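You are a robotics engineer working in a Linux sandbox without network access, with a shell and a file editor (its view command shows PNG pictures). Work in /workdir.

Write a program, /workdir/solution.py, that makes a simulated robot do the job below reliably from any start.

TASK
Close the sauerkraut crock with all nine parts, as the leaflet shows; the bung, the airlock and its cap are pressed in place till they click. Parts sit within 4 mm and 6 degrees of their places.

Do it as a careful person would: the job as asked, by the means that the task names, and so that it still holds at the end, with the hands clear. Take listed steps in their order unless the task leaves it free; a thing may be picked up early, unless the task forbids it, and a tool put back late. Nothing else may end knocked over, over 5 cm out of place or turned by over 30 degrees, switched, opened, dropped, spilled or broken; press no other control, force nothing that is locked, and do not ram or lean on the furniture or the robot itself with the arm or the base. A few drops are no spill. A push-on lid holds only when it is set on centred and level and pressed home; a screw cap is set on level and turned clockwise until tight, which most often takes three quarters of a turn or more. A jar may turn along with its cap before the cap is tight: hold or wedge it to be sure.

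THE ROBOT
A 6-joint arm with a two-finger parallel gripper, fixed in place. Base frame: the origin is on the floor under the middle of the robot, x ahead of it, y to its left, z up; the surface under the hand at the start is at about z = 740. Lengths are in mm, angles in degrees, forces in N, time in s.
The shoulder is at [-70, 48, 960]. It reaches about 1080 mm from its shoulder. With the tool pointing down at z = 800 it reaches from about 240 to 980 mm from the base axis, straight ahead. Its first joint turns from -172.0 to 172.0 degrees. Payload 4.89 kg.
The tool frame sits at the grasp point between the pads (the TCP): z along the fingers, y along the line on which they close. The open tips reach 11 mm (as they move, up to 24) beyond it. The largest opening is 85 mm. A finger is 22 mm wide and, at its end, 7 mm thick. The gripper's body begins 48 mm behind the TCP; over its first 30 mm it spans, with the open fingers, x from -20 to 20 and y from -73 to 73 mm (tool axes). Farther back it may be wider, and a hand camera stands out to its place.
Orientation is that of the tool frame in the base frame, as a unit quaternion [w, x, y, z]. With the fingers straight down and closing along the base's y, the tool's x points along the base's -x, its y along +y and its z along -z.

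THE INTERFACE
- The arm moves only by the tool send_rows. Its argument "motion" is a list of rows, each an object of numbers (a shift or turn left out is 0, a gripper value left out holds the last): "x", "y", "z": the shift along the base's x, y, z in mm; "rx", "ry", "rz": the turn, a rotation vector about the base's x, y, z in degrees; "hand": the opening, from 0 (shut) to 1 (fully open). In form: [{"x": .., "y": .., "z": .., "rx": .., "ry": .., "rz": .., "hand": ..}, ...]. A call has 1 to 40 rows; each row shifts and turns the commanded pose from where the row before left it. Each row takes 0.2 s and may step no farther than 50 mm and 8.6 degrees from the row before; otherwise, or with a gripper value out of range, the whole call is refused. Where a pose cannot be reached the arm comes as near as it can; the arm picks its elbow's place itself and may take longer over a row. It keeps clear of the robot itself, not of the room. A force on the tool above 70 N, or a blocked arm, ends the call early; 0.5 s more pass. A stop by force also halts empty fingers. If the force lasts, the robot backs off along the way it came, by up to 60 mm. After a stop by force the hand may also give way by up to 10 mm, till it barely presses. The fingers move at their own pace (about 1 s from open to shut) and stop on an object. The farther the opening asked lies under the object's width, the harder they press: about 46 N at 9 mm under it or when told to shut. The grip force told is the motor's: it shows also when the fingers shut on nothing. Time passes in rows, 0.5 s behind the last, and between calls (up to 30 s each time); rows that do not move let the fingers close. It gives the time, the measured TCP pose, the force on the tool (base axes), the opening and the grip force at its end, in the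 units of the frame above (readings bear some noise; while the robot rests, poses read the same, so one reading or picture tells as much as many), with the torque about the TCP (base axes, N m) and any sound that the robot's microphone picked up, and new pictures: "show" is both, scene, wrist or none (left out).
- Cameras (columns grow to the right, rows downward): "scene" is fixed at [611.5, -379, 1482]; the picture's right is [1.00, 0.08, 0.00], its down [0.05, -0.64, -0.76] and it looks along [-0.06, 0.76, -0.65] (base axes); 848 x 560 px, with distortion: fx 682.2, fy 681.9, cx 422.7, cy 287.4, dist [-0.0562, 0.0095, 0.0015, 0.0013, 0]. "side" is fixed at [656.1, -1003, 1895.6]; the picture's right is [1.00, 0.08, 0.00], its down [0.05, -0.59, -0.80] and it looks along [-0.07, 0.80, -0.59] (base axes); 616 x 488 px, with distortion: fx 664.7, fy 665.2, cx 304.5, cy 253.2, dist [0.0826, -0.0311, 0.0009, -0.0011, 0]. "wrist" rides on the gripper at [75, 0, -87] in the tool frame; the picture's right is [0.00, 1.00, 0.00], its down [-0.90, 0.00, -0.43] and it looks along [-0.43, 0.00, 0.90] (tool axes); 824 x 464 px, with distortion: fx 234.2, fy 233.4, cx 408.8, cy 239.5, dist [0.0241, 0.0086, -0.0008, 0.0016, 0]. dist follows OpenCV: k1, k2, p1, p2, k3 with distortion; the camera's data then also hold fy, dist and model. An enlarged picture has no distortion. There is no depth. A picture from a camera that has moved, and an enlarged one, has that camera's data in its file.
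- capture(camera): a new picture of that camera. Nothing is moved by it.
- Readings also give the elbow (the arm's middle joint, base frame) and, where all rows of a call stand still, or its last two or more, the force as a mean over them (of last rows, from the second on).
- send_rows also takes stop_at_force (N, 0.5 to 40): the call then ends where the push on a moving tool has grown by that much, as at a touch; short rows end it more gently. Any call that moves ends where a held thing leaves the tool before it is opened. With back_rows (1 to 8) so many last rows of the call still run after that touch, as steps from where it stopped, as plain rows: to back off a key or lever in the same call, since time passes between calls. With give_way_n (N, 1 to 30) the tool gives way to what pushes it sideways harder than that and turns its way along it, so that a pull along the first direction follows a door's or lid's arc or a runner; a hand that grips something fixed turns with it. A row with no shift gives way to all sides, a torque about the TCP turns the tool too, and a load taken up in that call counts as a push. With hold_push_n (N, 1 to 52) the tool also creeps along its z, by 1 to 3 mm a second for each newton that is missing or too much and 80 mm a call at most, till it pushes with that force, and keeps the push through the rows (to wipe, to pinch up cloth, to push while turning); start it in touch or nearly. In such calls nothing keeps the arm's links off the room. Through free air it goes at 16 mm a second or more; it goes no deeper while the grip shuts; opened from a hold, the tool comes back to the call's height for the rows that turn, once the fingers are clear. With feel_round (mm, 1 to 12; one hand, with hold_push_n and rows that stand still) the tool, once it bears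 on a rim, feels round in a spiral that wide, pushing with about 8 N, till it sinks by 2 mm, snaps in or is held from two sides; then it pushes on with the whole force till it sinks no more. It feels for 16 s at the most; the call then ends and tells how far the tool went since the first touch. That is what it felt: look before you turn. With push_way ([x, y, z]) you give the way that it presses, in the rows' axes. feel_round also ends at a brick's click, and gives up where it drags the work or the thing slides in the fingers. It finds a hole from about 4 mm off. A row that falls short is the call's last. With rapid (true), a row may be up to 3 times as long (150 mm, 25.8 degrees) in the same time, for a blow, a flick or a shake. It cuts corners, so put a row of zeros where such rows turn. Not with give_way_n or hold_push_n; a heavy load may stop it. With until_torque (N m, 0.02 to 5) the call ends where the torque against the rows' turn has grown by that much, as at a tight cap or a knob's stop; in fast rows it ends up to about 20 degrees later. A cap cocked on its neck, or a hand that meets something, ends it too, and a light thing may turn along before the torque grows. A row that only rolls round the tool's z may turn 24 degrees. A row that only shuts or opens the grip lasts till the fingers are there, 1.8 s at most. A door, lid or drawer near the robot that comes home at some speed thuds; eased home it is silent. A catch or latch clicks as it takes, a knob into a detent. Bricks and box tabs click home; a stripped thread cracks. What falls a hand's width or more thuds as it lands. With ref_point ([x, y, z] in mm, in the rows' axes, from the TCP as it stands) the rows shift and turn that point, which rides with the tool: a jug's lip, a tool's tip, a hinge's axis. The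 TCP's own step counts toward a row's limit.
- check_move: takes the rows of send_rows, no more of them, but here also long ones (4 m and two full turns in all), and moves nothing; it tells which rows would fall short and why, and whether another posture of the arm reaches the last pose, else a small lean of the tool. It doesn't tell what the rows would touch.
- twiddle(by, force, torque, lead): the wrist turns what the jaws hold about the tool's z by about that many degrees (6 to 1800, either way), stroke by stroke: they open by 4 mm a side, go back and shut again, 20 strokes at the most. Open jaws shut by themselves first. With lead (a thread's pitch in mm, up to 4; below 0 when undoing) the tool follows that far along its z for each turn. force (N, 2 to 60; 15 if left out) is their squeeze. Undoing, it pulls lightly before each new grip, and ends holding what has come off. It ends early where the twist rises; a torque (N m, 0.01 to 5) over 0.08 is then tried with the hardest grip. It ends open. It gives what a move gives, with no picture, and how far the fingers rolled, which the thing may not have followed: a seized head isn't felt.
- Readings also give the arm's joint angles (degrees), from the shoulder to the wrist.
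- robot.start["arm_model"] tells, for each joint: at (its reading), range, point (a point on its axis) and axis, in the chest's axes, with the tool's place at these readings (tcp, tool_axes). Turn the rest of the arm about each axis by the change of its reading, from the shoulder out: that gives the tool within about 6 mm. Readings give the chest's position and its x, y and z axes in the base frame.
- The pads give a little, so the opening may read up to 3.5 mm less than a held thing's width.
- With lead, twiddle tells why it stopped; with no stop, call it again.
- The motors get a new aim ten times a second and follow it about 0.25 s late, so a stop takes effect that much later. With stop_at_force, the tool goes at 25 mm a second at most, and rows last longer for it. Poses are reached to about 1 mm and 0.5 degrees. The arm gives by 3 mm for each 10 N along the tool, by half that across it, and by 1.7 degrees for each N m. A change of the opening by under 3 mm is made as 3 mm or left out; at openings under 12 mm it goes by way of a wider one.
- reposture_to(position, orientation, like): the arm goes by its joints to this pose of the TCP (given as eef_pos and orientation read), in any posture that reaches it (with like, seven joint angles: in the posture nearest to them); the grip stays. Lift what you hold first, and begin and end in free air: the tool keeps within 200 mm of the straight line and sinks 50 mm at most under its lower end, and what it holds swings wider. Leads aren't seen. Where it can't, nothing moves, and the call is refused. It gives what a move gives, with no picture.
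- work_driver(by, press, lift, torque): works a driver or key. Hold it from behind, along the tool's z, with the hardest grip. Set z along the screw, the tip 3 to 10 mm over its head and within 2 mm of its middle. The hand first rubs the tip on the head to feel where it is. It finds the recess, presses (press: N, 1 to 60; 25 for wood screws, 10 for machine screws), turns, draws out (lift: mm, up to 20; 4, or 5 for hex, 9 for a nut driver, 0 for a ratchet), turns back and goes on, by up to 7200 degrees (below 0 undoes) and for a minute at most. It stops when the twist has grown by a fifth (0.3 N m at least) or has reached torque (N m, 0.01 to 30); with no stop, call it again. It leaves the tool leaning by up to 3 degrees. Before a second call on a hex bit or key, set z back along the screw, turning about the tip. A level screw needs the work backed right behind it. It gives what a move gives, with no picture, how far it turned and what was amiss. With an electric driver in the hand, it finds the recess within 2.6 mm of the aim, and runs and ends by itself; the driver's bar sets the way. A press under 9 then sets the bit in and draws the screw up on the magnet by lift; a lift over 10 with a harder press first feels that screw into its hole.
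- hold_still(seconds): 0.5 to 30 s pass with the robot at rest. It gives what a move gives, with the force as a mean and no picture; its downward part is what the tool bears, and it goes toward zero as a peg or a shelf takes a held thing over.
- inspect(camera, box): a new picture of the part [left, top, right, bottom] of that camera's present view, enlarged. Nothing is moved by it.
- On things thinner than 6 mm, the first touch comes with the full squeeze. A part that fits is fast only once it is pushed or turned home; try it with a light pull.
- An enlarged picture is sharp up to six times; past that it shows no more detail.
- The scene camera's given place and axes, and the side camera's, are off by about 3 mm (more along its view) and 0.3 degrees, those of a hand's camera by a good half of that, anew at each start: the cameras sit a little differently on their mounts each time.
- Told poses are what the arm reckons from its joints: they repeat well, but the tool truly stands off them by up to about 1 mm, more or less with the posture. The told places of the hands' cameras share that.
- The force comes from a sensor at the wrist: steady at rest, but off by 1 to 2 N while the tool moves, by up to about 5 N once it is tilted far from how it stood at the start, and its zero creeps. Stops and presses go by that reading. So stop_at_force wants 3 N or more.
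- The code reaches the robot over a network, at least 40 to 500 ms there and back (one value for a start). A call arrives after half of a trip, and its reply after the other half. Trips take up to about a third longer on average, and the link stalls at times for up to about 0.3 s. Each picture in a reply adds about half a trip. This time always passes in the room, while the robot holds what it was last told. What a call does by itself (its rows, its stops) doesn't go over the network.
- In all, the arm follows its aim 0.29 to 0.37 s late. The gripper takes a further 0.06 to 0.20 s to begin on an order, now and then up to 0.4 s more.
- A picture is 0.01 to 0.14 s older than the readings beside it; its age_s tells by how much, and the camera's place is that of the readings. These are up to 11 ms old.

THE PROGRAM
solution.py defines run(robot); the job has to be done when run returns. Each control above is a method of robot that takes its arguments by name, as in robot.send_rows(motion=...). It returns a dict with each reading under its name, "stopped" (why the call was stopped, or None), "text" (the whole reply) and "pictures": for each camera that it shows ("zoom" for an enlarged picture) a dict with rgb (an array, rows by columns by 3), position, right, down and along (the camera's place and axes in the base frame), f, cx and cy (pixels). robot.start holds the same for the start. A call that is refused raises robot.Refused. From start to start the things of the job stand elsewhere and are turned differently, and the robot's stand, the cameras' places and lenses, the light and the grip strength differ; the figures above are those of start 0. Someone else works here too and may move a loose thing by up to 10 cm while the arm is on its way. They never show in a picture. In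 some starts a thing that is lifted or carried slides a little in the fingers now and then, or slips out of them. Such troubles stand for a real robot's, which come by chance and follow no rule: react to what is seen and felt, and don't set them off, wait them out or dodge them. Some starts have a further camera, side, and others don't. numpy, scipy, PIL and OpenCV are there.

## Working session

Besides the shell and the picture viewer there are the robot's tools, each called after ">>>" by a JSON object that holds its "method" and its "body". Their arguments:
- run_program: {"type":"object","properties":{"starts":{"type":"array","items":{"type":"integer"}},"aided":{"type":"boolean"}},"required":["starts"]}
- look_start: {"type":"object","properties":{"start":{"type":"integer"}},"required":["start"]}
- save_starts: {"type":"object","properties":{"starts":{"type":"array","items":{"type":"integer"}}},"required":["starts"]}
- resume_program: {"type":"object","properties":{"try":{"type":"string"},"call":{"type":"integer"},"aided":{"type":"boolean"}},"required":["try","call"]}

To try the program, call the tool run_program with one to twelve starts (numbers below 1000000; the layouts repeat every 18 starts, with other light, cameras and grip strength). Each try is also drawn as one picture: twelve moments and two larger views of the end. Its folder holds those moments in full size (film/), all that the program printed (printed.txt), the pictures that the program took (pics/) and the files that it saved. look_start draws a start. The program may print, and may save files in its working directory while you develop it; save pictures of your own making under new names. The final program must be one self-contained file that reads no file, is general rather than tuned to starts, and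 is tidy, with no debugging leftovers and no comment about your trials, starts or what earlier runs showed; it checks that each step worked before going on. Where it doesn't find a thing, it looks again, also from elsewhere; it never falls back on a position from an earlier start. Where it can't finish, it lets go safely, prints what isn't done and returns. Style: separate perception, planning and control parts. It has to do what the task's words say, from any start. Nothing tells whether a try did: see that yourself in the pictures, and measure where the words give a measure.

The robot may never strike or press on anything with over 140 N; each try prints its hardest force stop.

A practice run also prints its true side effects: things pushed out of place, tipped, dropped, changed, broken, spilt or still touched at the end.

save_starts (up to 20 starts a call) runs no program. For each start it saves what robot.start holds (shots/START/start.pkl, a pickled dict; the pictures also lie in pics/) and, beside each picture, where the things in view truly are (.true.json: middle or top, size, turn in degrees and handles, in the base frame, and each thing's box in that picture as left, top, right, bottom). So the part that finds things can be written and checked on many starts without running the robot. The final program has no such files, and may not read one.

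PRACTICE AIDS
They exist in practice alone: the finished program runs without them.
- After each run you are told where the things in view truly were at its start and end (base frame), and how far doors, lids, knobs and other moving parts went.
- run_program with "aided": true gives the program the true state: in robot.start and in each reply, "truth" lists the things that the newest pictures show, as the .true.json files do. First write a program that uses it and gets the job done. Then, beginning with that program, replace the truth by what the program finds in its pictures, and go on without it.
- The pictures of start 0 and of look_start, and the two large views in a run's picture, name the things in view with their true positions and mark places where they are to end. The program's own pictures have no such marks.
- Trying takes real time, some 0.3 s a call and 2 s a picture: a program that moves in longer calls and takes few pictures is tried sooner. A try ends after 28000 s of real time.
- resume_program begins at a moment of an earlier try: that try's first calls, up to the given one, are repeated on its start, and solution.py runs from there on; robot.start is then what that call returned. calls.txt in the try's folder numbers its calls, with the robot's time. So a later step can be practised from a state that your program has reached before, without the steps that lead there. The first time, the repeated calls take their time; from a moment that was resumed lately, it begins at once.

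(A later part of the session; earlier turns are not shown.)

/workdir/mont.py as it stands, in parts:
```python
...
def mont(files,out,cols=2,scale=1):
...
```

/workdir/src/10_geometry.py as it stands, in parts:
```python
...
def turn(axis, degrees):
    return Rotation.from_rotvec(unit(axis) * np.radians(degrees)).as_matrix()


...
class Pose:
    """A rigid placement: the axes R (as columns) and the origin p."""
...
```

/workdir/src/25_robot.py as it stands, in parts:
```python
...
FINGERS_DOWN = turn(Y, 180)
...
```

```bash
cd /workdir && cat src/20_shapes.py src/25_robot.py src/30_fit.py && cat dev.py t1.py mont.py
```

```text
# ======================================================================================
# Shapes of the things
# ======================================================================================

def _crock_handles():
    corners = [(72, -22.5, 70.5), (85.5, -15, 70.5), (85.5, 15, 70.5), (72, 22.5, 70.5)]
    return [rod(np.multiply(a, (side, 1, 1)), np.multiply(b, (side, 1, 1)), 4.8)
            for side in (-1, 1) for a, b in zip(corners, corners[1:])]


def _half_moon(radius, gap):
    start = np.degrees(np.arcsin(gap / radius))
    return [radius * heading(a)[:2] for a in np.linspace(start, 180 - start, 21)]


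CROCK_BODY = Round([(0, 0), (71.3, 0), (71.3, 90), (80, 90), (80, 103.2), (79.2, 104), (75.3, 104), (74.5, 103.2),
                    (74.5, 100), (64.8, 100), (64, 99.2), (64, 52), (0, 52)], faint=(1, 2, 11))
SHAPES = {
    "crock": Shape([CROCK_BODY] + _crock_handles(), round_about_z=False),
    "plate": Shape([Round([(0, 0), (60.3, 0), (61.5, 1.2), (61.5, 4.8), (60.3, 6), (8, 6), (8, 34), (6, 36), (0, 36)])]),
    "weight": Shape([Prism(_half_moon(61, 10), 0, 18), box((-17.7, 27, 18), (17.7, 39, 34))], round_about_z=False),
    "seal": Shape([Round([(65.3, 0.3), (73.5, 0.3), (73.5, 10.2), (72.7, 11), (66.1, 11), (65.3, 10.2)])]),
    "lid": Shape([Round([(10.4, 0), (63.5, 0), (63.5, 7), (77.2, 7), (78, 7.8), (78, 16.2), (77.2, 17), (22, 17),
                         (22, 36.2), (21.2, 37), (11.5, 37), (10.4, 35.9)])]),
    "bung": Shape([Round([(4.7, 0), (8.3, 0), (10, 1.8), (10, 12), (14.2, 12), (15, 12.8), (15, 23.2), (14.2, 24),
                          (5.9, 24), (4.7, 22.8)])]),
    "airlock": Shape([Round([(0, 0), (3.2, 0), (4.2, 1), (4.2, 20), (17.2, 20), (18, 20.8), (18, 68), (15, 68),
                             (15, 24), (4.4, 24), (4.4, 57), (3.2, 58.2), (0, 58.2)])]),
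    "float": Shape([Round([(7.5, 0), (9.8, 0), (10.5, 0.7), (10.5, 30.7), (10.5, 33.3), (9.8, 34), (0, 34), (0, 31),
                           (7.5, 31)])]),
    "cap": Shape([Round([(18.5, 0), (21, 0), (21.5, 0.5), (21.5, 7.5), (21.5, 11.2), (20.7, 12), (0, 12), (0, 7.5),
                         (18.5, 7.5)])]),
}


# ======================================================================================
# The robot's own shape and reach
# ======================================================================================

FULL_OPENING = 85.0
PAD_LENGTH, PAD_HALF_WIDTH, PAD_THICKNESS = 37.5, 11.0, 7.0
FINGERS_DOWN = turn(Y, 180)


def tip_reach(opening):
    """How far the finger tips lie beyond the TCP; they swing forward as they close."""
    return float(np.sqrt(57.15 ** 2 - (opening / 2 - 4.9) ** 2) - 32.3)


def pad_boxes(opening):
    half, tip = opening / 2, tip_reach(opening)
    return [box((-PAD_HALF_WIDTH, side * half, tip - PAD_LENGTH), (PAD_HALF_WIDTH, side * (half + PAD_THICKNESS), tip))
            for side in (-1, 1)]


@functools.lru_cache(maxsize=None)
def hand_shape(opening):
    half, tip = opening / 2, tip_reach(opening)
    knuckle = np.array([(half + 1, tip - 38), (half + 15, tip - 38), (half + 31, tip - 47),
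                        (63 + 0.25 * half, -63 - 0.4 * half), (60, -78 - 0.4 * half), (7, -84)])
    solids = pad_boxes(opening)
    for side in (-1, 1):
        solids.append(box((-8, side * (half + 6), tip - 40), (8, side * (half + 13.7), tip - 6.5)))
        outline = cv2.convexHull(np.float32(knuckle * (side, 1)))[:, 0]
        solids.append(Prism(outline, -18, 18, Pose(np.column_stack([Y, Z, X]))))
    solids += [box((-15, -42, -100), (15, 42, -48)), rod((0, 0, -100), (0, 0, -200), 39),
               box((-55, -25, -122), (-30, 25, -83)), box((36, -6, -127), (70, 6, -103))]
    return Shape(solids, round_about_z=False)


@functools.lru_cache(maxsize=None)
def hand_points(opening):
    """Points on the hand, each with the room it needs: little at the tips, more toward the wrist."""
    solids = hand_shape(opening).solids + [box((63, -15, -119), (99, 15, -82))]
    points = np.vstack([solid.surface(5 if i < 2 else 14)[0] for i, solid in enumerate(solids)])
    return points, np.interp(tip_reach(opening) - points[:, 2], (10, 40, 100), (1.0, 3.0, 8.0))


class Kinematics:
    """The arm in its working posture: elbow up, wrist out. Joints are numbered from 0, at the base."""

    def __init__(self, start):
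        model = start["arm_model"]
        moving = [i for i, axis in enumerate(model["axis"]) if length(axis) > 0.5]
        points = np.array(model["point"])[moving] + start["chest position"]
        axes = np.array(model["axis"])[moving]
        self.limits = np.array(model["range"])[moving]
        self.base = points[0]
        self.sideways = (points - self.base) @ axes[1]
        self.upper, self.fore = (length(np.cross(points[i + 1] - points[i], axes[1])) for i in (1, 2))
        self.wrist = -(points[5] - points[4]) @ axes[4]
        self.hand = (np.add(model["tcp"], start["chest position"]) - points[4]) @ axes[5]

    def joints(self, tool, spare=8.0):
        """Joint angles for a tool pose, or None if it lacks `spare` mm of reach or is near a joint's end."""
        x, z = tool.R[:, 0], tool.R[:, 2]
        centre = tool.p - self.hand * z - self.base
        distance = math.hypot(centre[0], centre[1])
        if distance < self.sideways[4] + 60:
            return None
        q0 = math.atan2(centre[1], centre[0]) - math.asin(self.sideways[4] / distance)
        out, side = np.array([math.cos(q0), math.sin(q0), 0]), np.array([-math.sin(q0), math.cos(q0), 0])
        q4 = math.acos(np.clip(z @ side, -1, 1))
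        pitch = math.atan2(-z @ out, -z[2])
        link = math.cos(pitch) * out - math.sin(pitch) * Z
        radial, height = (centre - self.wrist * link) @ out, centre[2] - self.wrist * link[2]
        span = math.hypot(radial, height)
        if not 250 < span < self.upper + self.fore - spare or abs(q4 - math.pi / 2) > 1.15:
            return None
        q2 = math.acos((span ** 2 - self.upper ** 2 - self.fore ** 2) / (2 * self.upper * self.fore))
        q1 = math.atan2(radial, height) - math.atan2(self.fore * math.sin(q2), self.upper + self.fore * math.cos(q2))
        q5 = math.atan2(tool.R[:, 1] @ link, -x @ link)
        q = np.degrees([q0, q1, q2, q1 + q2 - pitch, q4, q5])
        return q if np.all((q > self.limits[:, 0] + spare / 2) & (q < self.limits[:, 1] - spare / 2)) else None

    def wrist_angles(self, tool):
        """The tool's attitude as pitch (toward the base), sideways swing and roll."""
        q = self.joints(tool, spare=-10 * (self.joints(tool, 0) is None))
        return np.array([q[1] + q[2] - q[3], q[4], q[5]])

    def pose(self, position, angles):
        pitch, swing_angle, roll = angles
        offset = self.sideways[4] + self.hand * math.cos(math.radians(swing_angle))
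        away = np.subtract(position, self.base)[:2]
        q0 = bearing(away) - math.degrees(math.asin(np.clip(offset / length(away), -1, 1)))
        axes = Rotation.from_euler("ZYXZ", [q0, pitch, 90 - swing_angle, -roll], degrees=True).as_matrix()
        return Pose(axes @ FINGERS_DOWN, position)

    def links(self, tool):
        """The arm's links as (from, to, radius)."""
        q0, q1, q2, q3 = self.joints(tool, 0)[:4]
        out, side = heading(q0), heading(q0 + 90)

        def direction(angle):
            return math.cos(math.radians(angle)) * Z + math.sin(math.radians(angle)) * out

        elbow = self.base + self.upper * direction(q1)
        wrist = elbow + self.fore * direction(q1 + q2)
        link, wide = direction(q1 + q2 - q3 + 90), self.sideways[4] * side
        centre = wrist + wide + self.wrist * link
        return [(self.base + wide, elbow + wide, 58), (elbow - 30 * side, elbow + 1.3 * wide, 62), (elbow, wrist, 44),
                (wrist - 30 * side, wrist + wide, 44), (wrist + wide - 35 * link, centre, 44),
                (centre - 35 * tool.axis, centre + 60 * tool.axis, 44)]

    def bodies(self, tool, opening):
        """The hand and the arm, as things that hide others."""
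        found = [Body(hand_shape(round(opening)), tool)]
        if self.joints(tool, 0) is not None:
            found += [Body(Shape([rod(a, b, r)]), Pose()) for a, b, r in self.links(tool)]
        return found


# ======================================================================================
# Perception: pictures, and fitting shapes to their edges
# ======================================================================================

class View:
    """One picture without distortion, with its camera's pose (x right, y down, z along the view)."""

    def __init__(self, camera, picture, mount=None, blockers=(), slack=0.3):
        self.camera = camera
        self.rgb = np.ascontiguousarray(picture["rgb"][:, :, :3])
        self.f, self.centre = float(picture["f"]), np.array([picture["cx"], picture["cy"]], float)
        axes = np.column_stack([picture[key] for key in ("right", "down", "along")])
        self.told = Pose(Rotation.from_matrix(axes).as_matrix(), picture["position"])
        self.pose = self.told @ (mount or Pose())
        self.blockers = list(blockers)
        self.slack = slack
        self._levels = {}

    def project(self, points):
        local = self.pose.local(points)
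        depth = np.maximum(local[..., 2], 1.0)
        return self.f * local[..., :2] / depth[..., None] + self.centre, depth

    def rays(self, pixels):
        flat = (np.asarray(pixels, float) - self.centre) / self.f
        return unit(np.concatenate([flat, np.ones(flat.shape[:-1] + (1,))], axis=-1) @ self.pose.R.T)

    def on_plane(self, pixels, height):
        rays = self.rays(pixels)
        return self.pose.p + rays * ((height - self.pose.p[2]) / np.minimum(rays[..., 2:], -1e-3))

    def shows(self, points, others=(), margin=2):
        """Which points are inside the picture and not behind the robot or other things."""
        pixels, depth = self.project(points)
        size = np.array(self.rgb.shape[1::-1])
        seen = np.all((pixels > margin) & (pixels < size - 1 - margin), axis=1) & (depth > 10)
        for body in (*self.blockers, *others):
            if seen.any():
                seen[seen] = ~body.hides(self.pose.p, points[seen])
        return seen

    def shade(self, blur):
        """Blurred logarithm of the colours, in which an edge is as strong in shadow as in light."""
        level = int(np.clip(round(2 * np.log2(max(blur, 0.7))), -1, 6))
        if level not in self._levels:
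            smooth = cv2.GaussianBlur(self.rgb.astype(np.float32), (0, 0), 2 ** (level / 2))
            self._levels[level] = np.log(smooth + 18)
        return self._levels[level], 2 ** (level / 2)


@dataclass
class Edges:
    """Points on a shape's edges in one view, and where the picture has edges beside each of them."""
    points: np.ndarray
    across: np.ndarray      # a shift d of a point moves it by d @ across (mm) across its edge
    weight: np.ndarray
    offsets: np.ndarray     # the picture's edges, in mm across
    strength: np.ndarray    # 0 to 1


EDGE_CHOICES = 5
CLEAR_EDGE = 0.09


def find_edges(view, body, others, reach, grain):
    """Search `reach` mm to both sides of the body's visible edges, resolving details of `grain` mm."""
    step = max(body.shape.radius / 22, 1.4 * grain)
    points, tangents, _, weight = body.shape.edges(body.pose.local(view.pose.p), step)
    points, tangents = body.pose.apply(points), tangents @ body.pose.R.T
    seen = view.shows(points, others)
    points, tangents, weight = points[seen], tangents[seen], weight[seen]
    if len(points) < 8:
        return None
    pixels, depth = view.project(points)
    way = view.project(points + 0.5 * tangents)[0] - pixels
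    scale = view.f / depth
    weight = weight * np.clip(np.linalg.norm(way, axis=1) / (0.5 * scale), 0.05, 1)
    way = unit(way)
    normal = np.c_[-way[:, 1], way[:, 0]]
    across = np.c_[normal, -np.sum(normal * (pixels - view.centre), axis=1) / view.f] @ view.pose.R.T

    shade, blur = view.shade(0.5 * grain * np.median(scale))
    pitch = max(0.7 * blur, 0.6)
    half = int(np.ceil(reach * np.median(scale) / pitch)) + 4
    line = pixels[:, None, :] + (np.arange(-half, half + 1) * pitch)[None, :, None] * normal[:, None, :]
    taps = []
    for side in (-2.2, 0, 2.2):
        at = (line + side * blur * way[:, None, :]).astype(np.float32)
        taps.append(cv2.remap(shade, at[..., 0], at[..., 1], cv2.INTER_LINEAR, borderMode=cv2.BORDER_REPLICATE))
    profile = sum(taps) / 3
    slope = np.linalg.norm(profile[:, 2:] - profile[:, :-2], axis=2)
    sideways = np.linalg.norm(taps[2] - taps[0], axis=2)[:, 1:-1] * pitch / (2.2 * blur)
    before, here, after = slope[:, :-2], slope[:, 1:-1], slope[:, 2:]
    floor = ndimage.minimum_filter1d(slope, 9, axis=1)[:, 1:-1]
    rise = np.maximum(here - floor - 1.2 * sideways[:, 1:-1], 0) * 1.8
    strength = np.where((here > before) & (here >= after), rise ** 2 / (rise ** 2 + CLEAR_EDGE ** 2), 0)
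    place = np.arange(-half + 2, half - 1) + 0.5 * (after - before) / np.maximum(2 * here - before - after, 1e-6)
    offsets = np.where(strength > 0, place, 0) * pitch / scale[:, None]
    best = np.argsort(-strength * (1 - 0.3 * np.abs(offsets) / reach), axis=1)[:, :EDGE_CHOICES]
    return Edges(points, across, weight, np.take_along_axis(offsets, best, 1), np.take_along_axis(strength, best, 1))


def twist_rates(edges, frame):
    """How the edge points move across their edges for a twist given in a frame."""
    return np.c_[edges.across @ frame.R, np.cross(edges.points - frame.p, edges.across) @ frame.R]


def align(edges, rates, centre, grain, starts, rounds=8):
    """Find the values that bring most points onto edges. The values are in units of their prior spread."""
    offsets = np.vstack([e.offsets for e in edges]).astype(np.float32)
    strength = np.vstack([e.strength for e in edges]).astype(np.float32)
    weight = np.concatenate([e.weight / max(e.weight.sum(), 40) for e in edges]) * 60
    values = np.array(starts, float)
    for width in np.geomspace(2.2 * grain, 0.7 * grain, rounds) if len(values) > 1 else [0.7 * grain] * rounds:
        miss = offsets - (values @ rates.T).astype(np.float32)[:, :, None]
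        pull = strength * np.exp(-0.5 * (miss / np.float32(width)) ** 2)
        best = pull.argmax(axis=2)[:, :, None]
        pull, miss = (np.take_along_axis(a, best, 2)[:, :, 0] for a in (pull, miss))
        force = weight * pull / width ** 2
        stiffness = (rates.T * force[:, None, :]) @ rates + np.eye(rates.shape[1])
        push = (force * miss) @ rates - (values - centre)
        merit = pull @ weight - 0.5 * np.sum((values - centre) ** 2, axis=1)
        values = values + np.linalg.solve(stiffness, push[:, :, None])[:, :, 0]
    return values[merit.argmax()]


def agreement(edges, shift, grain):
    """The share of the edge points that have an edge of the picture at them."""
    miss = edges.offsets - np.reshape(shift, (-1, 1))
    pull = (edges.strength * np.exp(-0.5 * (miss / grain) ** 2)).max(axis=1)
    return float(pull @ edges.weight / edges.weight.sum())


@dataclass
class Fit:
    body: Body
    score: float = 0.0
    scores: dict = field(default_factory=dict)


COARSE = ((9.0, 1.6, 40), (4.0, 0.8, 24))
FINE = ((3.0, 0.5, 24), (1.5, 0.25, 12))


def fit_body(views, body, shift=3.0, tilt=4.0, spin=0.0, stages=FINE, others=(), axes=None):
    """Move a body till its edges lie on those in the views.

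    shift, tilt and spin tell how far off it may be, along and about `axes` (by default its own).
    """
    random = np.random.default_rng(0)
    spread = np.r_[np.broadcast_to(shift, 3), np.radians(np.r_[np.broadcast_to(tilt, 2), spin])]
    frame = Pose(body.pose.R if axes is None else axes, body.middle)
    total = np.zeros(6)
    moved, scores = body, {}
    for reach, grain, tries in stages:
        found = [(view, find_edges(view, moved, others, reach + 2 * view.slack, grain)) for view in views]
        found = [(view, edges) for view, edges in found if edges is not None]
        if not found:
            return Fit(body)
        blocks = []
        for i, (view, edges) in enumerate(found):
            slack = np.zeros((len(edges.points), 2 * len(found)))
            slack[:, 2 * i:2 * i + 2] = edges.across @ view.pose.R[:, :2] * view.slack
            blocks.append(np.c_[twist_rates(edges, Pose(frame.R, moved.middle)) * spread, slack])
        rates = np.vstack(blocks)
        scatter = np.minimum(1, 0.25 * reach / np.maximum(np.sqrt(np.mean(rates ** 2, axis=0)), 1e-9))
        starts = random.normal(size=(tries, rates.shape[1])) * scatter
        starts[0] = 0
        centre = np.r_[-total, np.zeros(2 * len(found))]
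        values = align([edges for _, edges in found], rates, centre, grain, starts)
        total = total + values[:6]
        moved = body.at(frame @ twist(total * spread) @ frame.inverse() @ body.pose)
        scores = {view: (agreement(edges, block @ values, grain), edges.weight.sum())
                  for (view, edges), block in zip(found, blocks)}
    amounts = {view: min(amount, 60) for view, (_, amount) in scores.items()}
    score = sum(scores[view][0] * amount for view, amount in amounts.items()) / max(sum(amounts.values()), 20)
    return Fit(moved, score, {view: value for view, (value, _) in scores.items()})


import glob,pickle,json,time,sys
for f in sorted(glob.glob('/workdir/src/*.py')):
    exec(compile(open(f).read(),f,'exec'))
from mont import mont
np.set_printoptions(precision=2,suppress=True,linewidth=160)
def draw(view,bodies,others=(),size=500,crop=True,col=(0,255,255),gain=True):
    im=view.rgb[:,:,::-1].astype(np.float32)
    if gain: im=255*(im/255)**0.7
    im=im.astype(np.uint8).copy()
    b=bodies[0]; c,d=view.project(b.middle); h=1.2*b.shape.radius*view.f/d*np.linalg.norm(b.middle-view.pose.p)/d if crop else None
    if crop:
        s=size/(2*h); M=np.array([[s,0,size/2-s*c[0]],[0,s,size/2-s*c[1]]]); im=cv2.warpAffine(im,M,(size,size),flags=cv2.INTER_LINEAR)
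    else: M=np.eye(3)[:2]
    for b in bodies:
        P,_,_,w=b.shape.edges(b.pose.local(view.pose.p),b.shape.radius/14); P=b.pose.apply(P)
        ok=view.shows(P,[o for o in others if o is not b]); px=view.project(P)[0]@M[:,:2].T+M[:,2]
        for p,ww in zip(px[ok],w[ok]): cv2.circle(im,(int(p[0]*16),int(p[1]*16)),14,col if ww>.7 else (255,0,255),-1,cv2.LINE_AA,4)
    return im
from dev import *
import re
st=pickle.load(open('shots/4/start.pkl','rb')); K=Kinematics(st); print(vars(K))
def P(r): q=r['orientation']; return Pose(Rotation.from_quat([*q[1:],q[0]]).as_matrix(),r['eef_pos'])
print(K.joints(P(st)),st['joint angles'])
print(K.joints(P(dict(eef_pos=[221.0, 834.9, 929.8],orientation=[-0.002, 0.927, -0.375, 0.0]))),[70.0, 55.1, 0.0, 39.6, 94.8, 90.0, -65.8])
m=st['arm_model']; rng=np.random.default_rng(0)
for k in range(4):
    d=rng.uniform(-35,35,7); d[2]=0; d[6]*=4; T=Pose()
    for i in range(7):
        if i!=2: T=T@Pose().turned(turn(m['axis'][i],d[i]),np.array(m['point'][i]))
    tool=(T@Pose(np.array(m['tool_axes']).T,m['tcp'])).shifted(st['chest position'])
    q=K.joints(tool); print(q,np.delete(m['at']+d,2))
    if q is not None: b=K.pose(tool.p,K.wrist_angles(tool)); print(rotvec(b.R@tool.R.T))
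print(len(hand_points(40)[0]))
L=pickle.load(open('runs/005_start4/log.pkl','rb')); ims=[]
for i in (15,17,22,21):
    l=L[i]; v=View(l['cam'],l['pic']); b=Body(hand_shape(round(l['w'])),Pose(l['R'],l['p']))
    im=v.rgb[:,:,::-1].copy(); yy,xx=np.mgrid[:im.shape[0]:4,:im.shape[1]:4]; pts=v.pose.p+v.rays(np.c_[xx.ravel(),yy.ravel()])*(400 if l['cam']=='wrist' else 1500)
    h=b.hides(v.pose.p,pts)
    for x,y in zip(xx.ravel()[h],yy.ravel()[h]): im[y,x]=(0,255,255)
    ims.append(im)
mont(ims,'v/a.png',2,.8)
import cv2,numpy as np,sys
def mont(files,out,cols=2,scale=1):
    ims=[cv2.imread(f) if isinstance(f,str) else f for f in files]
    h=max(i.shape[0] for i in ims);w=max(i.shape[1] for i in ims)
    rows=(len(ims)+cols-1)//cols
    M=np.zeros((rows*h,cols*w,3),np.uint8)
    for k,i in enumerate(ims):
        M[k//cols*h:k//cols*h+i.shape[0],k%cols*w:k%cols*w+i.shape[1]]=i
    if scale!=1: M=cv2.resize(M,None,fx=scale,fy=scale,interpolation=cv2.INTER_AREA if scale<1 else cv2.INTER_CUBIC)
    cv2.imwrite(out,M)
if __name__=='__main__':
    mont(sys.argv[4:],sys.argv[1],int(sys.argv[2]),float(sys.argv[3]))
```

```bash
cd /workdir && python3 - <<'E'
import re
s=open('src/25_robot.py').read()
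s=s.replace('''        axes = Rotation.from_euler("ZYXZ", [q0, pitch, 90 - swing_angle, -roll], degrees=True).as_matrix()
        return Pose(axes @ FINGERS_DOWN, position)''','''        return Pose(turn(Z, q0) @ turn(Y, pitch) @ turn(X, 90 - swing_angle) @ turn(Z, -roll) @ FINGERS_DOWN, position)''')
open('src/25_robot.py','w').write(s)
E
python3 t1.py; cat solution.py explib.py; python3 - <<'E'
import pickle
st=pickle.load(open('/workdir/shots/0/start.pkl','rb'))
print(st.keys()); print(st['arm_model']); print(st['text'][:1500])
E
```

```text
{'limits': array([[-170.,  170.],
       [ -95.,  112.],
       [   2.,  164.],
       [ -66.,  273.],
       [-170.,  170.],
       [-175.,  175.]]), 'base': array([ 60. ,  -0.1, 960. ]), 'sideways': array([  0.  , 137.96,   6.98,   7.01, 134.01, 133.92]), 'upper': 425.0529908533693, 'fore': 392.10356114288794, 'wrist': np.float64(100.02733999999997), 'hand': np.float64(242.0336399999999)}
[ -5.97   7.17  93.6  100.77  90.    -5.97] [-6.0, 7.2, 0.0, 93.6, 100.7, 90.0, -6.0]
[ 70.02  54.96  39.81  95.    90.01 -65.93] [70.0, 55.1, 0.0, 39.6, 94.8, 90.0, -65.8]
[  3.6   -8.94  59.75 122.66 118.91  23.86] [  3.61  -8.92  59.72 122.64 118.91  23.86]
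[-0. -0. -0.]
[  10.07   10.23  115.69   65.91  115.05 -136.6 ] [  10.08   10.24  115.67   65.9   115.04 -136.6 ]
[-0.  0.  0.]
[  10.08  -15.53   96.49   86.7    84.61 -138.08] [  10.1   -15.51   96.46   86.69   84.61 -138.07]
[-0.  0.  0.]
[-32.29  19.12 101.65  92.58 124.83 128.63] [-32.28  19.13 101.64  92.57 124.82 128.63]
[-0. -0.  0.]
1187
import numpy as np, cv2, pickle
from scipy.spatial.transform import Rotation as Rot
def q2R(q): return Rot.from_quat([q[1],q[2],q[3],q[0]]).as_matrix()
DOWN=np.diag([-1.,1,-1])
def rz(a): return Rot.from_euler('z',a,degrees=True).as_matrix()
def ry(a): return Rot.from_euler('y',a,degrees=True).as_matrix()
def rx(a): return Rot.from_euler('x',a,degrees=True).as_matrix()
class A:
    def __init__(s,robot):
        s.r=robot; s.upd(robot.start); s.cp=s.p.copy(); s.cR=s.R.copy(); s.log=[]
    def upd(s,r):
        s.last=r; s.p=np.array(r['eef_pos']); s.R=q2R(r['orientation']); return r
    def go(s,p,R=None,hand=None,step=40,still=0,**k):
        p=np.array(p,float); R=s.cR if R is None else R; s.cp=s.p.copy(); s.cR=s.R.copy()
        d=p-s.cp; w=Rot.from_matrix(R@s.cR.T).as_rotvec(degrees=True)
        n=int(max(1,np.ceil(np.linalg.norm(d)/step),np.ceil(np.linalg.norm(w)/8)))
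        row=dict(zip(['x','y','z','rx','ry','rz'],map(float,np.r_[d,w]/n)))
        if hand is not None: row['hand']=hand/85
        r=s.upd(s.r.send_rows(motion=[row]*n+[{'x':0}]*still,**k)); s.cp=p; s.cR=R
        print('go',p.round(1),'err',(s.p-p).round(1),Rot.from_matrix(s.R@R.T).as_rotvec(degrees=True).round(1),r['stopped'],r['ft_force'],r['grip_width'],r['finger_force'],{k:v for k,v in r.items() if k not in s.r.start and k[:6]!='joints'})
        return r
    def zoom(s,cam,P,rad,tag=''):
        if cam=='wrist':
            c=s.p+s.R@[75,0,-87]; M=np.array([[0,1,0],[-.902,0,-.431],[-.431,0,.902]])@s.R.T; w=s.r.start['pictures']['wrist']
        else:
            w=s.r.start['pictures'][cam]; c=w['position']; M=np.array([w['right'],w['down'],w['along']])
        v=M@(np.array(P)-c); u=w['cx']+w['f']*v[0]/v[2]; vv=w['cy']+w['f']*v[1]/v[2]; h=w['f']*rad/v[2]
        H,W=w['rgb'].shape[:2]
        b=[max(0,u-h),max(0,vv-h),min(W,u+h),min(H,vv+h)]
        r=s.r.inspect(camera=cam,box=[int(round(x)) for x in b]); z=r['pictures']['zoom']
        pass
        s.log.append(dict(tag=tag,cam=cam,pic=z,p=s.p,R=s.R,w=s.last['grip_width'])); return z
    def save(s): pickle.dump(s.log,open('log.pkl','wb'))
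    def grip(s,w):
        r=s.upd(s.r.send_rows(motion=[{'hand':w/85}]+[{'x':0}]*3)); print('grip',w,r['grip_width'],r['finger_force'],r['ft_force'],r['stopped']); return r
def run(robot):
    a=A(robot)
    cam=robot.start['pictures']['scene']
    a.go([500,300,1000],DOWN)
    for i in range(3): r=a.upd(robot.send_rows(motion=[{'x':0}])); print('zero',r['eef_pos'],r['orientation'],r['time'])
    for i in range(6): r=a.upd(robot.send_rows(motion=[{'x':0.2}])); print('x+.2',r['eef_pos'],r['orientation'])
    for i in range(6): r=a.upd(robot.send_rows(motion=[{'x':-0.2}])); print('x-.2',r['eef_pos'],r['orientation'])
    for i in range(4):
        for d in (30,-30):
            r=a.upd(robot.send_rows(motion=[{'y':d}]*2)); p=r['eef_pos']; r=a.upd(robot.send_rows(motion=[{'y':0}])); print('y',d,p,r['eef_pos'],r['orientation'])
    S=np.array([430,400,1050.]); v=S-cam['position']; v/=np.linalg.norm(v)
    def show(n,rad,off,tilts=(0,)):
        a.go([a.cp[0],a.cp[1],960]); a.go(S,DOWN,still=1); a.zoom('wrist',a.p+a.R@off,rad,n)
        for t in tilts:
            x=v; y=np.cross([0,0,-1],x); y/=np.linalg.norm(y); z=np.cross(x,y)
            R=np.c_[x,y,z]@ry(t)
            a.go(S,R@rz(180),still=1) ; a.zoom('scene',a.p+a.R@off,rad,n)
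        a.go(S,DOWN)
    def true(n,k=0):
        r=robot.capture(camera='scene'); return [t for t in r['truth'] if t['name']==n][k]
    for n,w,dz,rad,off,yaw in [('rubber bung',30,8,30,20,0),('airlock cap',43,6,35,22,0),('airlock float',21,10,30,30,0),('crock lid',44,15,90,30,0),('half-moon weight',12,12,70,25,-49)]:
        t=true(n); P=np.array(t['centre']); P[2]=t['foot_top_z'][1]; R=rz(yaw)@DOWN
        g=P+[0,0,24-dz]
        a.go([a.cp[0],a.cp[1],930]);a.go([P[0],P[1],930],R,hand=w+25); a.go(g+[0,0,50],still=1); a.zoom('wrist',P,rad,n+' table');a.zoom('scene',P,rad,n+' table'); a.go(g,step=5,stop_at_force=8); a.grip(w-10); a.go(g+[0,0,100],step=20,still=3)
        show(n,rad,[0,0,off],(0,-25))
        a.go([P[0],P[1],930],R); a.go(g+[0,0,30]); a.go(g+[0,0,0],step=5,stop_at_force=6); a.grip(w+20); a.go([P[0],P[1],920])
    P=np.array([459,271,850.])
    a.go([a.cp[0],a.cp[1],980]); a.grip(85)
    for yaw in (-60,30,120):
        R=rz(yaw)@DOWN
        a.go(P+[0,0,120]+R@[70,0,0],R,still=1); a.zoom('wrist',P,100,'crock')
    a.zoom('scene',P,100,'crock')
    a.save()
import numpy as np, cv2, pickle
from scipy.spatial.transform import Rotation as Rot
def q2R(q): return Rot.from_quat([q[1],q[2],q[3],q[0]]).as_matrix()
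DOWN=np.diag([-1.,1,-1])
def rz(a): return Rot.from_euler('z',a,degrees=True).as_matrix()
def ry(a): return Rot.from_euler('y',a,degrees=True).as_matrix()
def rx(a): return Rot.from_euler('x',a,degrees=True).as_matrix()
class A:
    def __init__(s,robot):
        s.r=robot; s.upd(robot.start); s.cp=s.p.copy(); s.cR=s.R.copy(); s.log=[]
    def upd(s,r):
        s.last=r; s.p=np.array(r['eef_pos']); s.R=q2R(r['orientation']); return r
    def go(s,p,R=None,hand=None,step=40,still=0,**k):
        p=np.array(p,float); R=s.cR if R is None else R; s.cp=s.p.copy(); s.cR=s.R.copy()
        d=p-s.cp; w=Rot.from_matrix(R@s.cR.T).as_rotvec(degrees=True)
        n=int(max(1,np.ceil(np.linalg.norm(d)/step),np.ceil(np.linalg.norm(w)/8)))
        row=dict(zip(['x','y','z','rx','ry','rz'],map(float,np.r_[d,w]/n)))
        if hand is not None: row['hand']=hand/85
        r=s.upd(s.r.send_rows(motion=[row]*n+[{'x':0}]*still,**k)); s.cp=p; s.cR=R
        print('go',p.round(1),'err',(s.p-p).round(1),Rot.from_matrix(s.R@R.T).as_rotvec(degrees=True).round(1),r['stopped'],r['ft_force'],r['grip_width'],r['finger_force'],{k:v for k,v in r.items() if k not in s.r.start and k[:6]!='joints'})
        return r
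    def zoom(s,cam,P,rad,tag=''):
        if cam=='wrist':
            c=s.p+s.R@[75,0,-87]; M=np.array([[0,1,0],[-.902,0,-.431],[-.431,0,.902]])@s.R.T; w=s.r.start['pictures']['wrist']
        else:
            w=s.r.start['pictures'][cam]; c=w['position']; M=np.array([w['right'],w['down'],w['along']])
        v=M@(np.array(P)-c); u=w['cx']+w['f']*v[0]/v[2]; vv=w['cy']+w['f']*v[1]/v[2]; h=w['f']*rad/v[2]
        H,W=w['rgb'].shape[:2]
        b=[max(0,u-h),max(0,vv-h),min(W,u+h),min(H,vv+h)]
        r=s.r.inspect(camera=cam,box=[int(round(x)) for x in b]); z=r['pictures']['zoom']
        pass
        s.log.append(dict(tag=tag,cam=cam,pic=z,p=s.p,R=s.R,w=s.last['grip_width'])); return z
    def save(s): pickle.dump(s.log,open('log.pkl','wb'))
    def grip(s,w):
        r=s.upd(s.r.send_rows(motion=[{'hand':w/85}]+[{'x':0}]*3)); print('grip',w,r['grip_width'],r['finger_force'],r['ft_force'],r['stopped']); return r
dict_keys(['stopped', 'text', 'time', 'eef_pos', 'orientation', 'ft_force', 'ft_torque', 'grip_width', 'finger_force', 'joint angles', 'elbow', 'chest position', 'chest axes', 'pictures', 'arm_model'])
{'at': [69.87, 1.32, 0.0, 105.42, 106.78, 90.02, 69.85], 'range': [[-170.0, 170.0], [-95.0, 112.0], [0.0, 0.0], [2.0, 164.0], [-66.0, 273.0], [-170.0, 170.0], [-175.0, 175.0]], 'point': [[60.0, 0.0, 0.0], [-69.6, 47.5, 0.0], [-69.6, 47.5, 0.0], [56.8, 11.6, 424.9], [186.0, 364.1, 312.0], [66.7, 407.8, 312.0], [101.2, 501.7, 212.1]], 'axis': [[0.0, 0.0, 1.0], [-0.9389, 0.3441, 0.0], [0.0, 0.0, 0.0], [-0.9389, 0.3441, 0.0], [0.9389, -0.3441, 0.0], [-0.3441, -0.9389, -0.0007], [0.0006, 0.0005, -1.0]], 'slides': [False, False, False, False, False, False, False], 'tcp': [101.3, 501.8, 70.0], 'tool_axes': [[-1.0, -0.0004, -0.0006], [-0.0004, 1.0, 0.0005], [0.0006, 0.0005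, -1.0]]}
time: 0.0
eef_pos: [101.2, 501.7, 1030.0]
orientation: [0.0, 0.0, 1.0, 0.0]
ft_force: [0.0, 0.0, 0.0]
ft_torque: [0.0, 0.0, 0.0]
grip_width: 85.1
finger_force: 0.1
joint angles: [69.9, 1.3, 0.0, 105.4, 106.8, 90.0, 69.9]
elbow: [57.0, 11.9, 1385.0]
chest position: [-0.1, -0.0, 960.1]
chest axes: [[1.0, 0.0002, 0.0], [-0.0002, 1.0, 0.0], [0.0, 0.0, 1.0]]
```

View /workdir/start0/pics/000_scene.png

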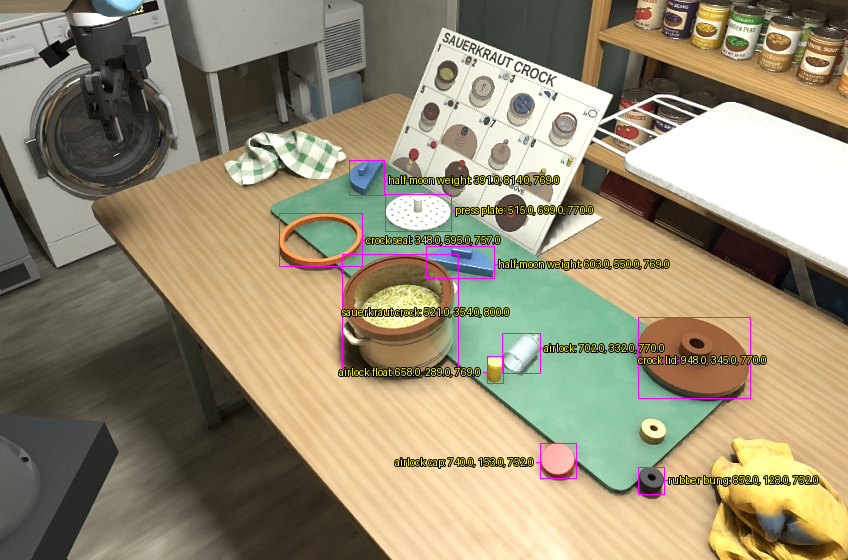

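```bash
cd /workdir && ls shots/1 shots/1/pics && python3 - <<'E'
import pickle,cv2,numpy as np
from mont import mont
ims=[]
for i in range(18):
    st=pickle.load(open(f'shots/{i}/start.pkl','rb'))
    ims.append(st['pictures']['scene']['rgb'][:,:,::-1].copy())
    print(i,st['eef_pos'],st['pictures']['scene']['position'],st['chest position'],list(st['pictures']))
mont(ims[1:10],'v/m1.png',3,.62); mont(ims[10:]+[ims[0]],'v/m2.png',3,.62)
E
cat shots/2/pics/*scene.true.json | head -c 1800
```

```text
shots/1:
pics
start.pkl

shots/1/pics:
000_scene.json
000_scene.png
000_scene.true.json
000_side.json
000_side.png
000_side.true.json
000_wrist.json
000_wrist.png
000_wrist.true.json
0 [101.2, 501.7, 1030.0] [ 611.5 -379.  1482. ] [-0.1, -0.0, 960.1] ['scene', 'wrist', 'side']
1 [576.8, 135.4, 1049.8] [-279.8  456.2 1515.5] [0.1, -0.0, 960.1] ['scene', 'wrist', 'side']
2 [45.6, 608.2, 1097.0] [ 448.  -378.6 1455.9] [0.0, -0.0, 959.9] ['scene', 'wrist', 'side']
3 [474.3, 104.9, 1117.5] [ 819.2 -156.3 1662.9] [0.1, 0.0, 959.9] ['scene', 'wrist', 'side']
4 [609.3, 77.2, 1066.4] [-238.6  504.3 1521.2] [0.0, -0.1, 960.0] ['scene', 'wrist', 'side']
5 [602.2, 48.7, 1102.9] [-166.1  656.1 1567.1] [-0.1, 0.0, 960.1] ['scene', 'wrist', 'side']
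6 [389.2, 381.7, 1036.1] [-515.9  675.8 1684.5] [0.0, -0.0, 960.0] ['scene', 'wrist', 'side']
7 [232.1, 501.6, 1127.9] [-216.1  925.9 1451.2] [-0.1, 0.1, 960.2] ['scene', 'wrist', 'side']
8 [621.5, -82.2, 1112.7] [  30.   545.6 1740.3] [-0.1, -0.0, 960.0] ['scene', 'wrist', 'side']
9 [310.0, 346.2, 1101.2] [-139.1  720.2 1524.7] [0.3, -0.2, 960.0] ['scene', 'wrist', 'side']
10 [182.5, 409.7, 1125.8] [ 665.5 -145.3 1588.8] [-0.0, 0.2, 959.8] ['scene', 'wrist', 'side']
11 [352.1, 527.5, 1037.0] [ 761.6 -633.1 1589.8] [0.1, -0.1, 960.0] ['scene', 'wrist', 'side']
12 [402.1, 457.9, 1086.9] [ 793.5 -341.3 1566.7] [0.1, 0.1, 960.1] ['scene', 'wrist', 'side']
13 [181.3, 450.6, 1115.7] [ 631.6 -418.1 1459.1] [-0.1, -0.1, 960.0] ['scene', 'wrist', 'side']
14 [494.2, 395.2, 1061.8] [ 878.1 -291.  1452.4] [0.1, -0.0, 960.0] ['scene', 'wrist', 'side']
15 [438.5, 131.8, 1128.3] [-157.3  537.1 1634. ] [0.0, 0.1, 960.2] ['scene', 'wrist', 'side']
16 [391.0, 250.4, 1028.9] [-253.   670.4 1511.6] [0.1, 0.1, 960.0] ['scene', 'wrist', 'side']
17 [560.2, -7.0, 1083.4] [-163.7  531.1 1690.9] [-0.0, 0.0, 959.9] ['scene', 'wrist', 'side']
{"time_s": 0.0, "things": [{"name": "sauerkraut crock", "centre": [417.0, 559.0, 804.0], "size": [188.0, 160.0, 104.0], "yaw": -45.0, "tilt": 0, "foot_top_z": [752.0, 856.0], "box": [420, 214, 513, 309]}, {"name": "press plate", "centre": [338.0, 734.0, 770.0], "size": [123.0, 123.0, 36.0], "yaw": -45.0, "tilt": 0, "foot_top_z": [752.0, 788.0], "box": [401, 215, 444, 247]}, {"name": "half-moon weight", "centre": [264.0, 446.0, 763.0], "size": [120.0, 51.0, 34.0], "yaw": 29.0, "tilt": 8, "foot_top_z": [737.0, 789.0], "box": [342, 303, 409, 341]}, {"name": "half-moon weight", "centre": [260.0, 861.0, 769.0], "size": [120.0, 51.0, 34.0], "yaw": -45.0, "tilt": 0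, "foot_top_z": [752.0, 786.0], "box": [377, 184, 416, 213]}, {"name": "crock seal", "centre": [166.0, 746.0, 757.0], "size": [147.0, 147.0, 11.0], "yaw": -45.0, "tilt": 0, "foot_top_z": [752.0, 763.0], "box": [314, 203, 384, 243]}, {"name": "crock lid", "centre": [691.0, 431.0, 770.0], "size": [156.0, 156.0, 37.0], "yaw": -106.0, "tilt": 0, "foot_top_z": [752.0, 789.0], "box": [578, 305, 678, 373]}, {"name": "airlock float", "centre": [483.0, 243.0, 757.0], "size": [21.0, 21.0, 34.0], "yaw": 15.0, "tilt": 0, "foot_top_z": [740.0, 774.0], "box": [489, 405, 505, 431]}, {"name": "rubber bung", "centre": [661.0, 149.0, 754.0], "size": [30.0, 30.0, 24.0], "yaw": -139.0, "tilt": 73, "foot_top_z": [733.0, 775.0], "box": [622, 474, 648, 500]}, {"name": "airlock", "centre": [568.0, 345.0, 770.0], "size": [36.0, 36.0, 68.0], "yaw": -66.0, "tilt": 90, "foot_top_z": [747.0, 793.0], "box": [534, 350, 580, 379]}, {"name": "airlock cap", "centre": [594.0, 188.0, 758.0], "size": [43.0, 43.0, 12.0], "yaw": 20.0, "tilt": 0, "foot_top_z": [752.0, 764.0], "box": [562, 439, 596, 470]}]}
```

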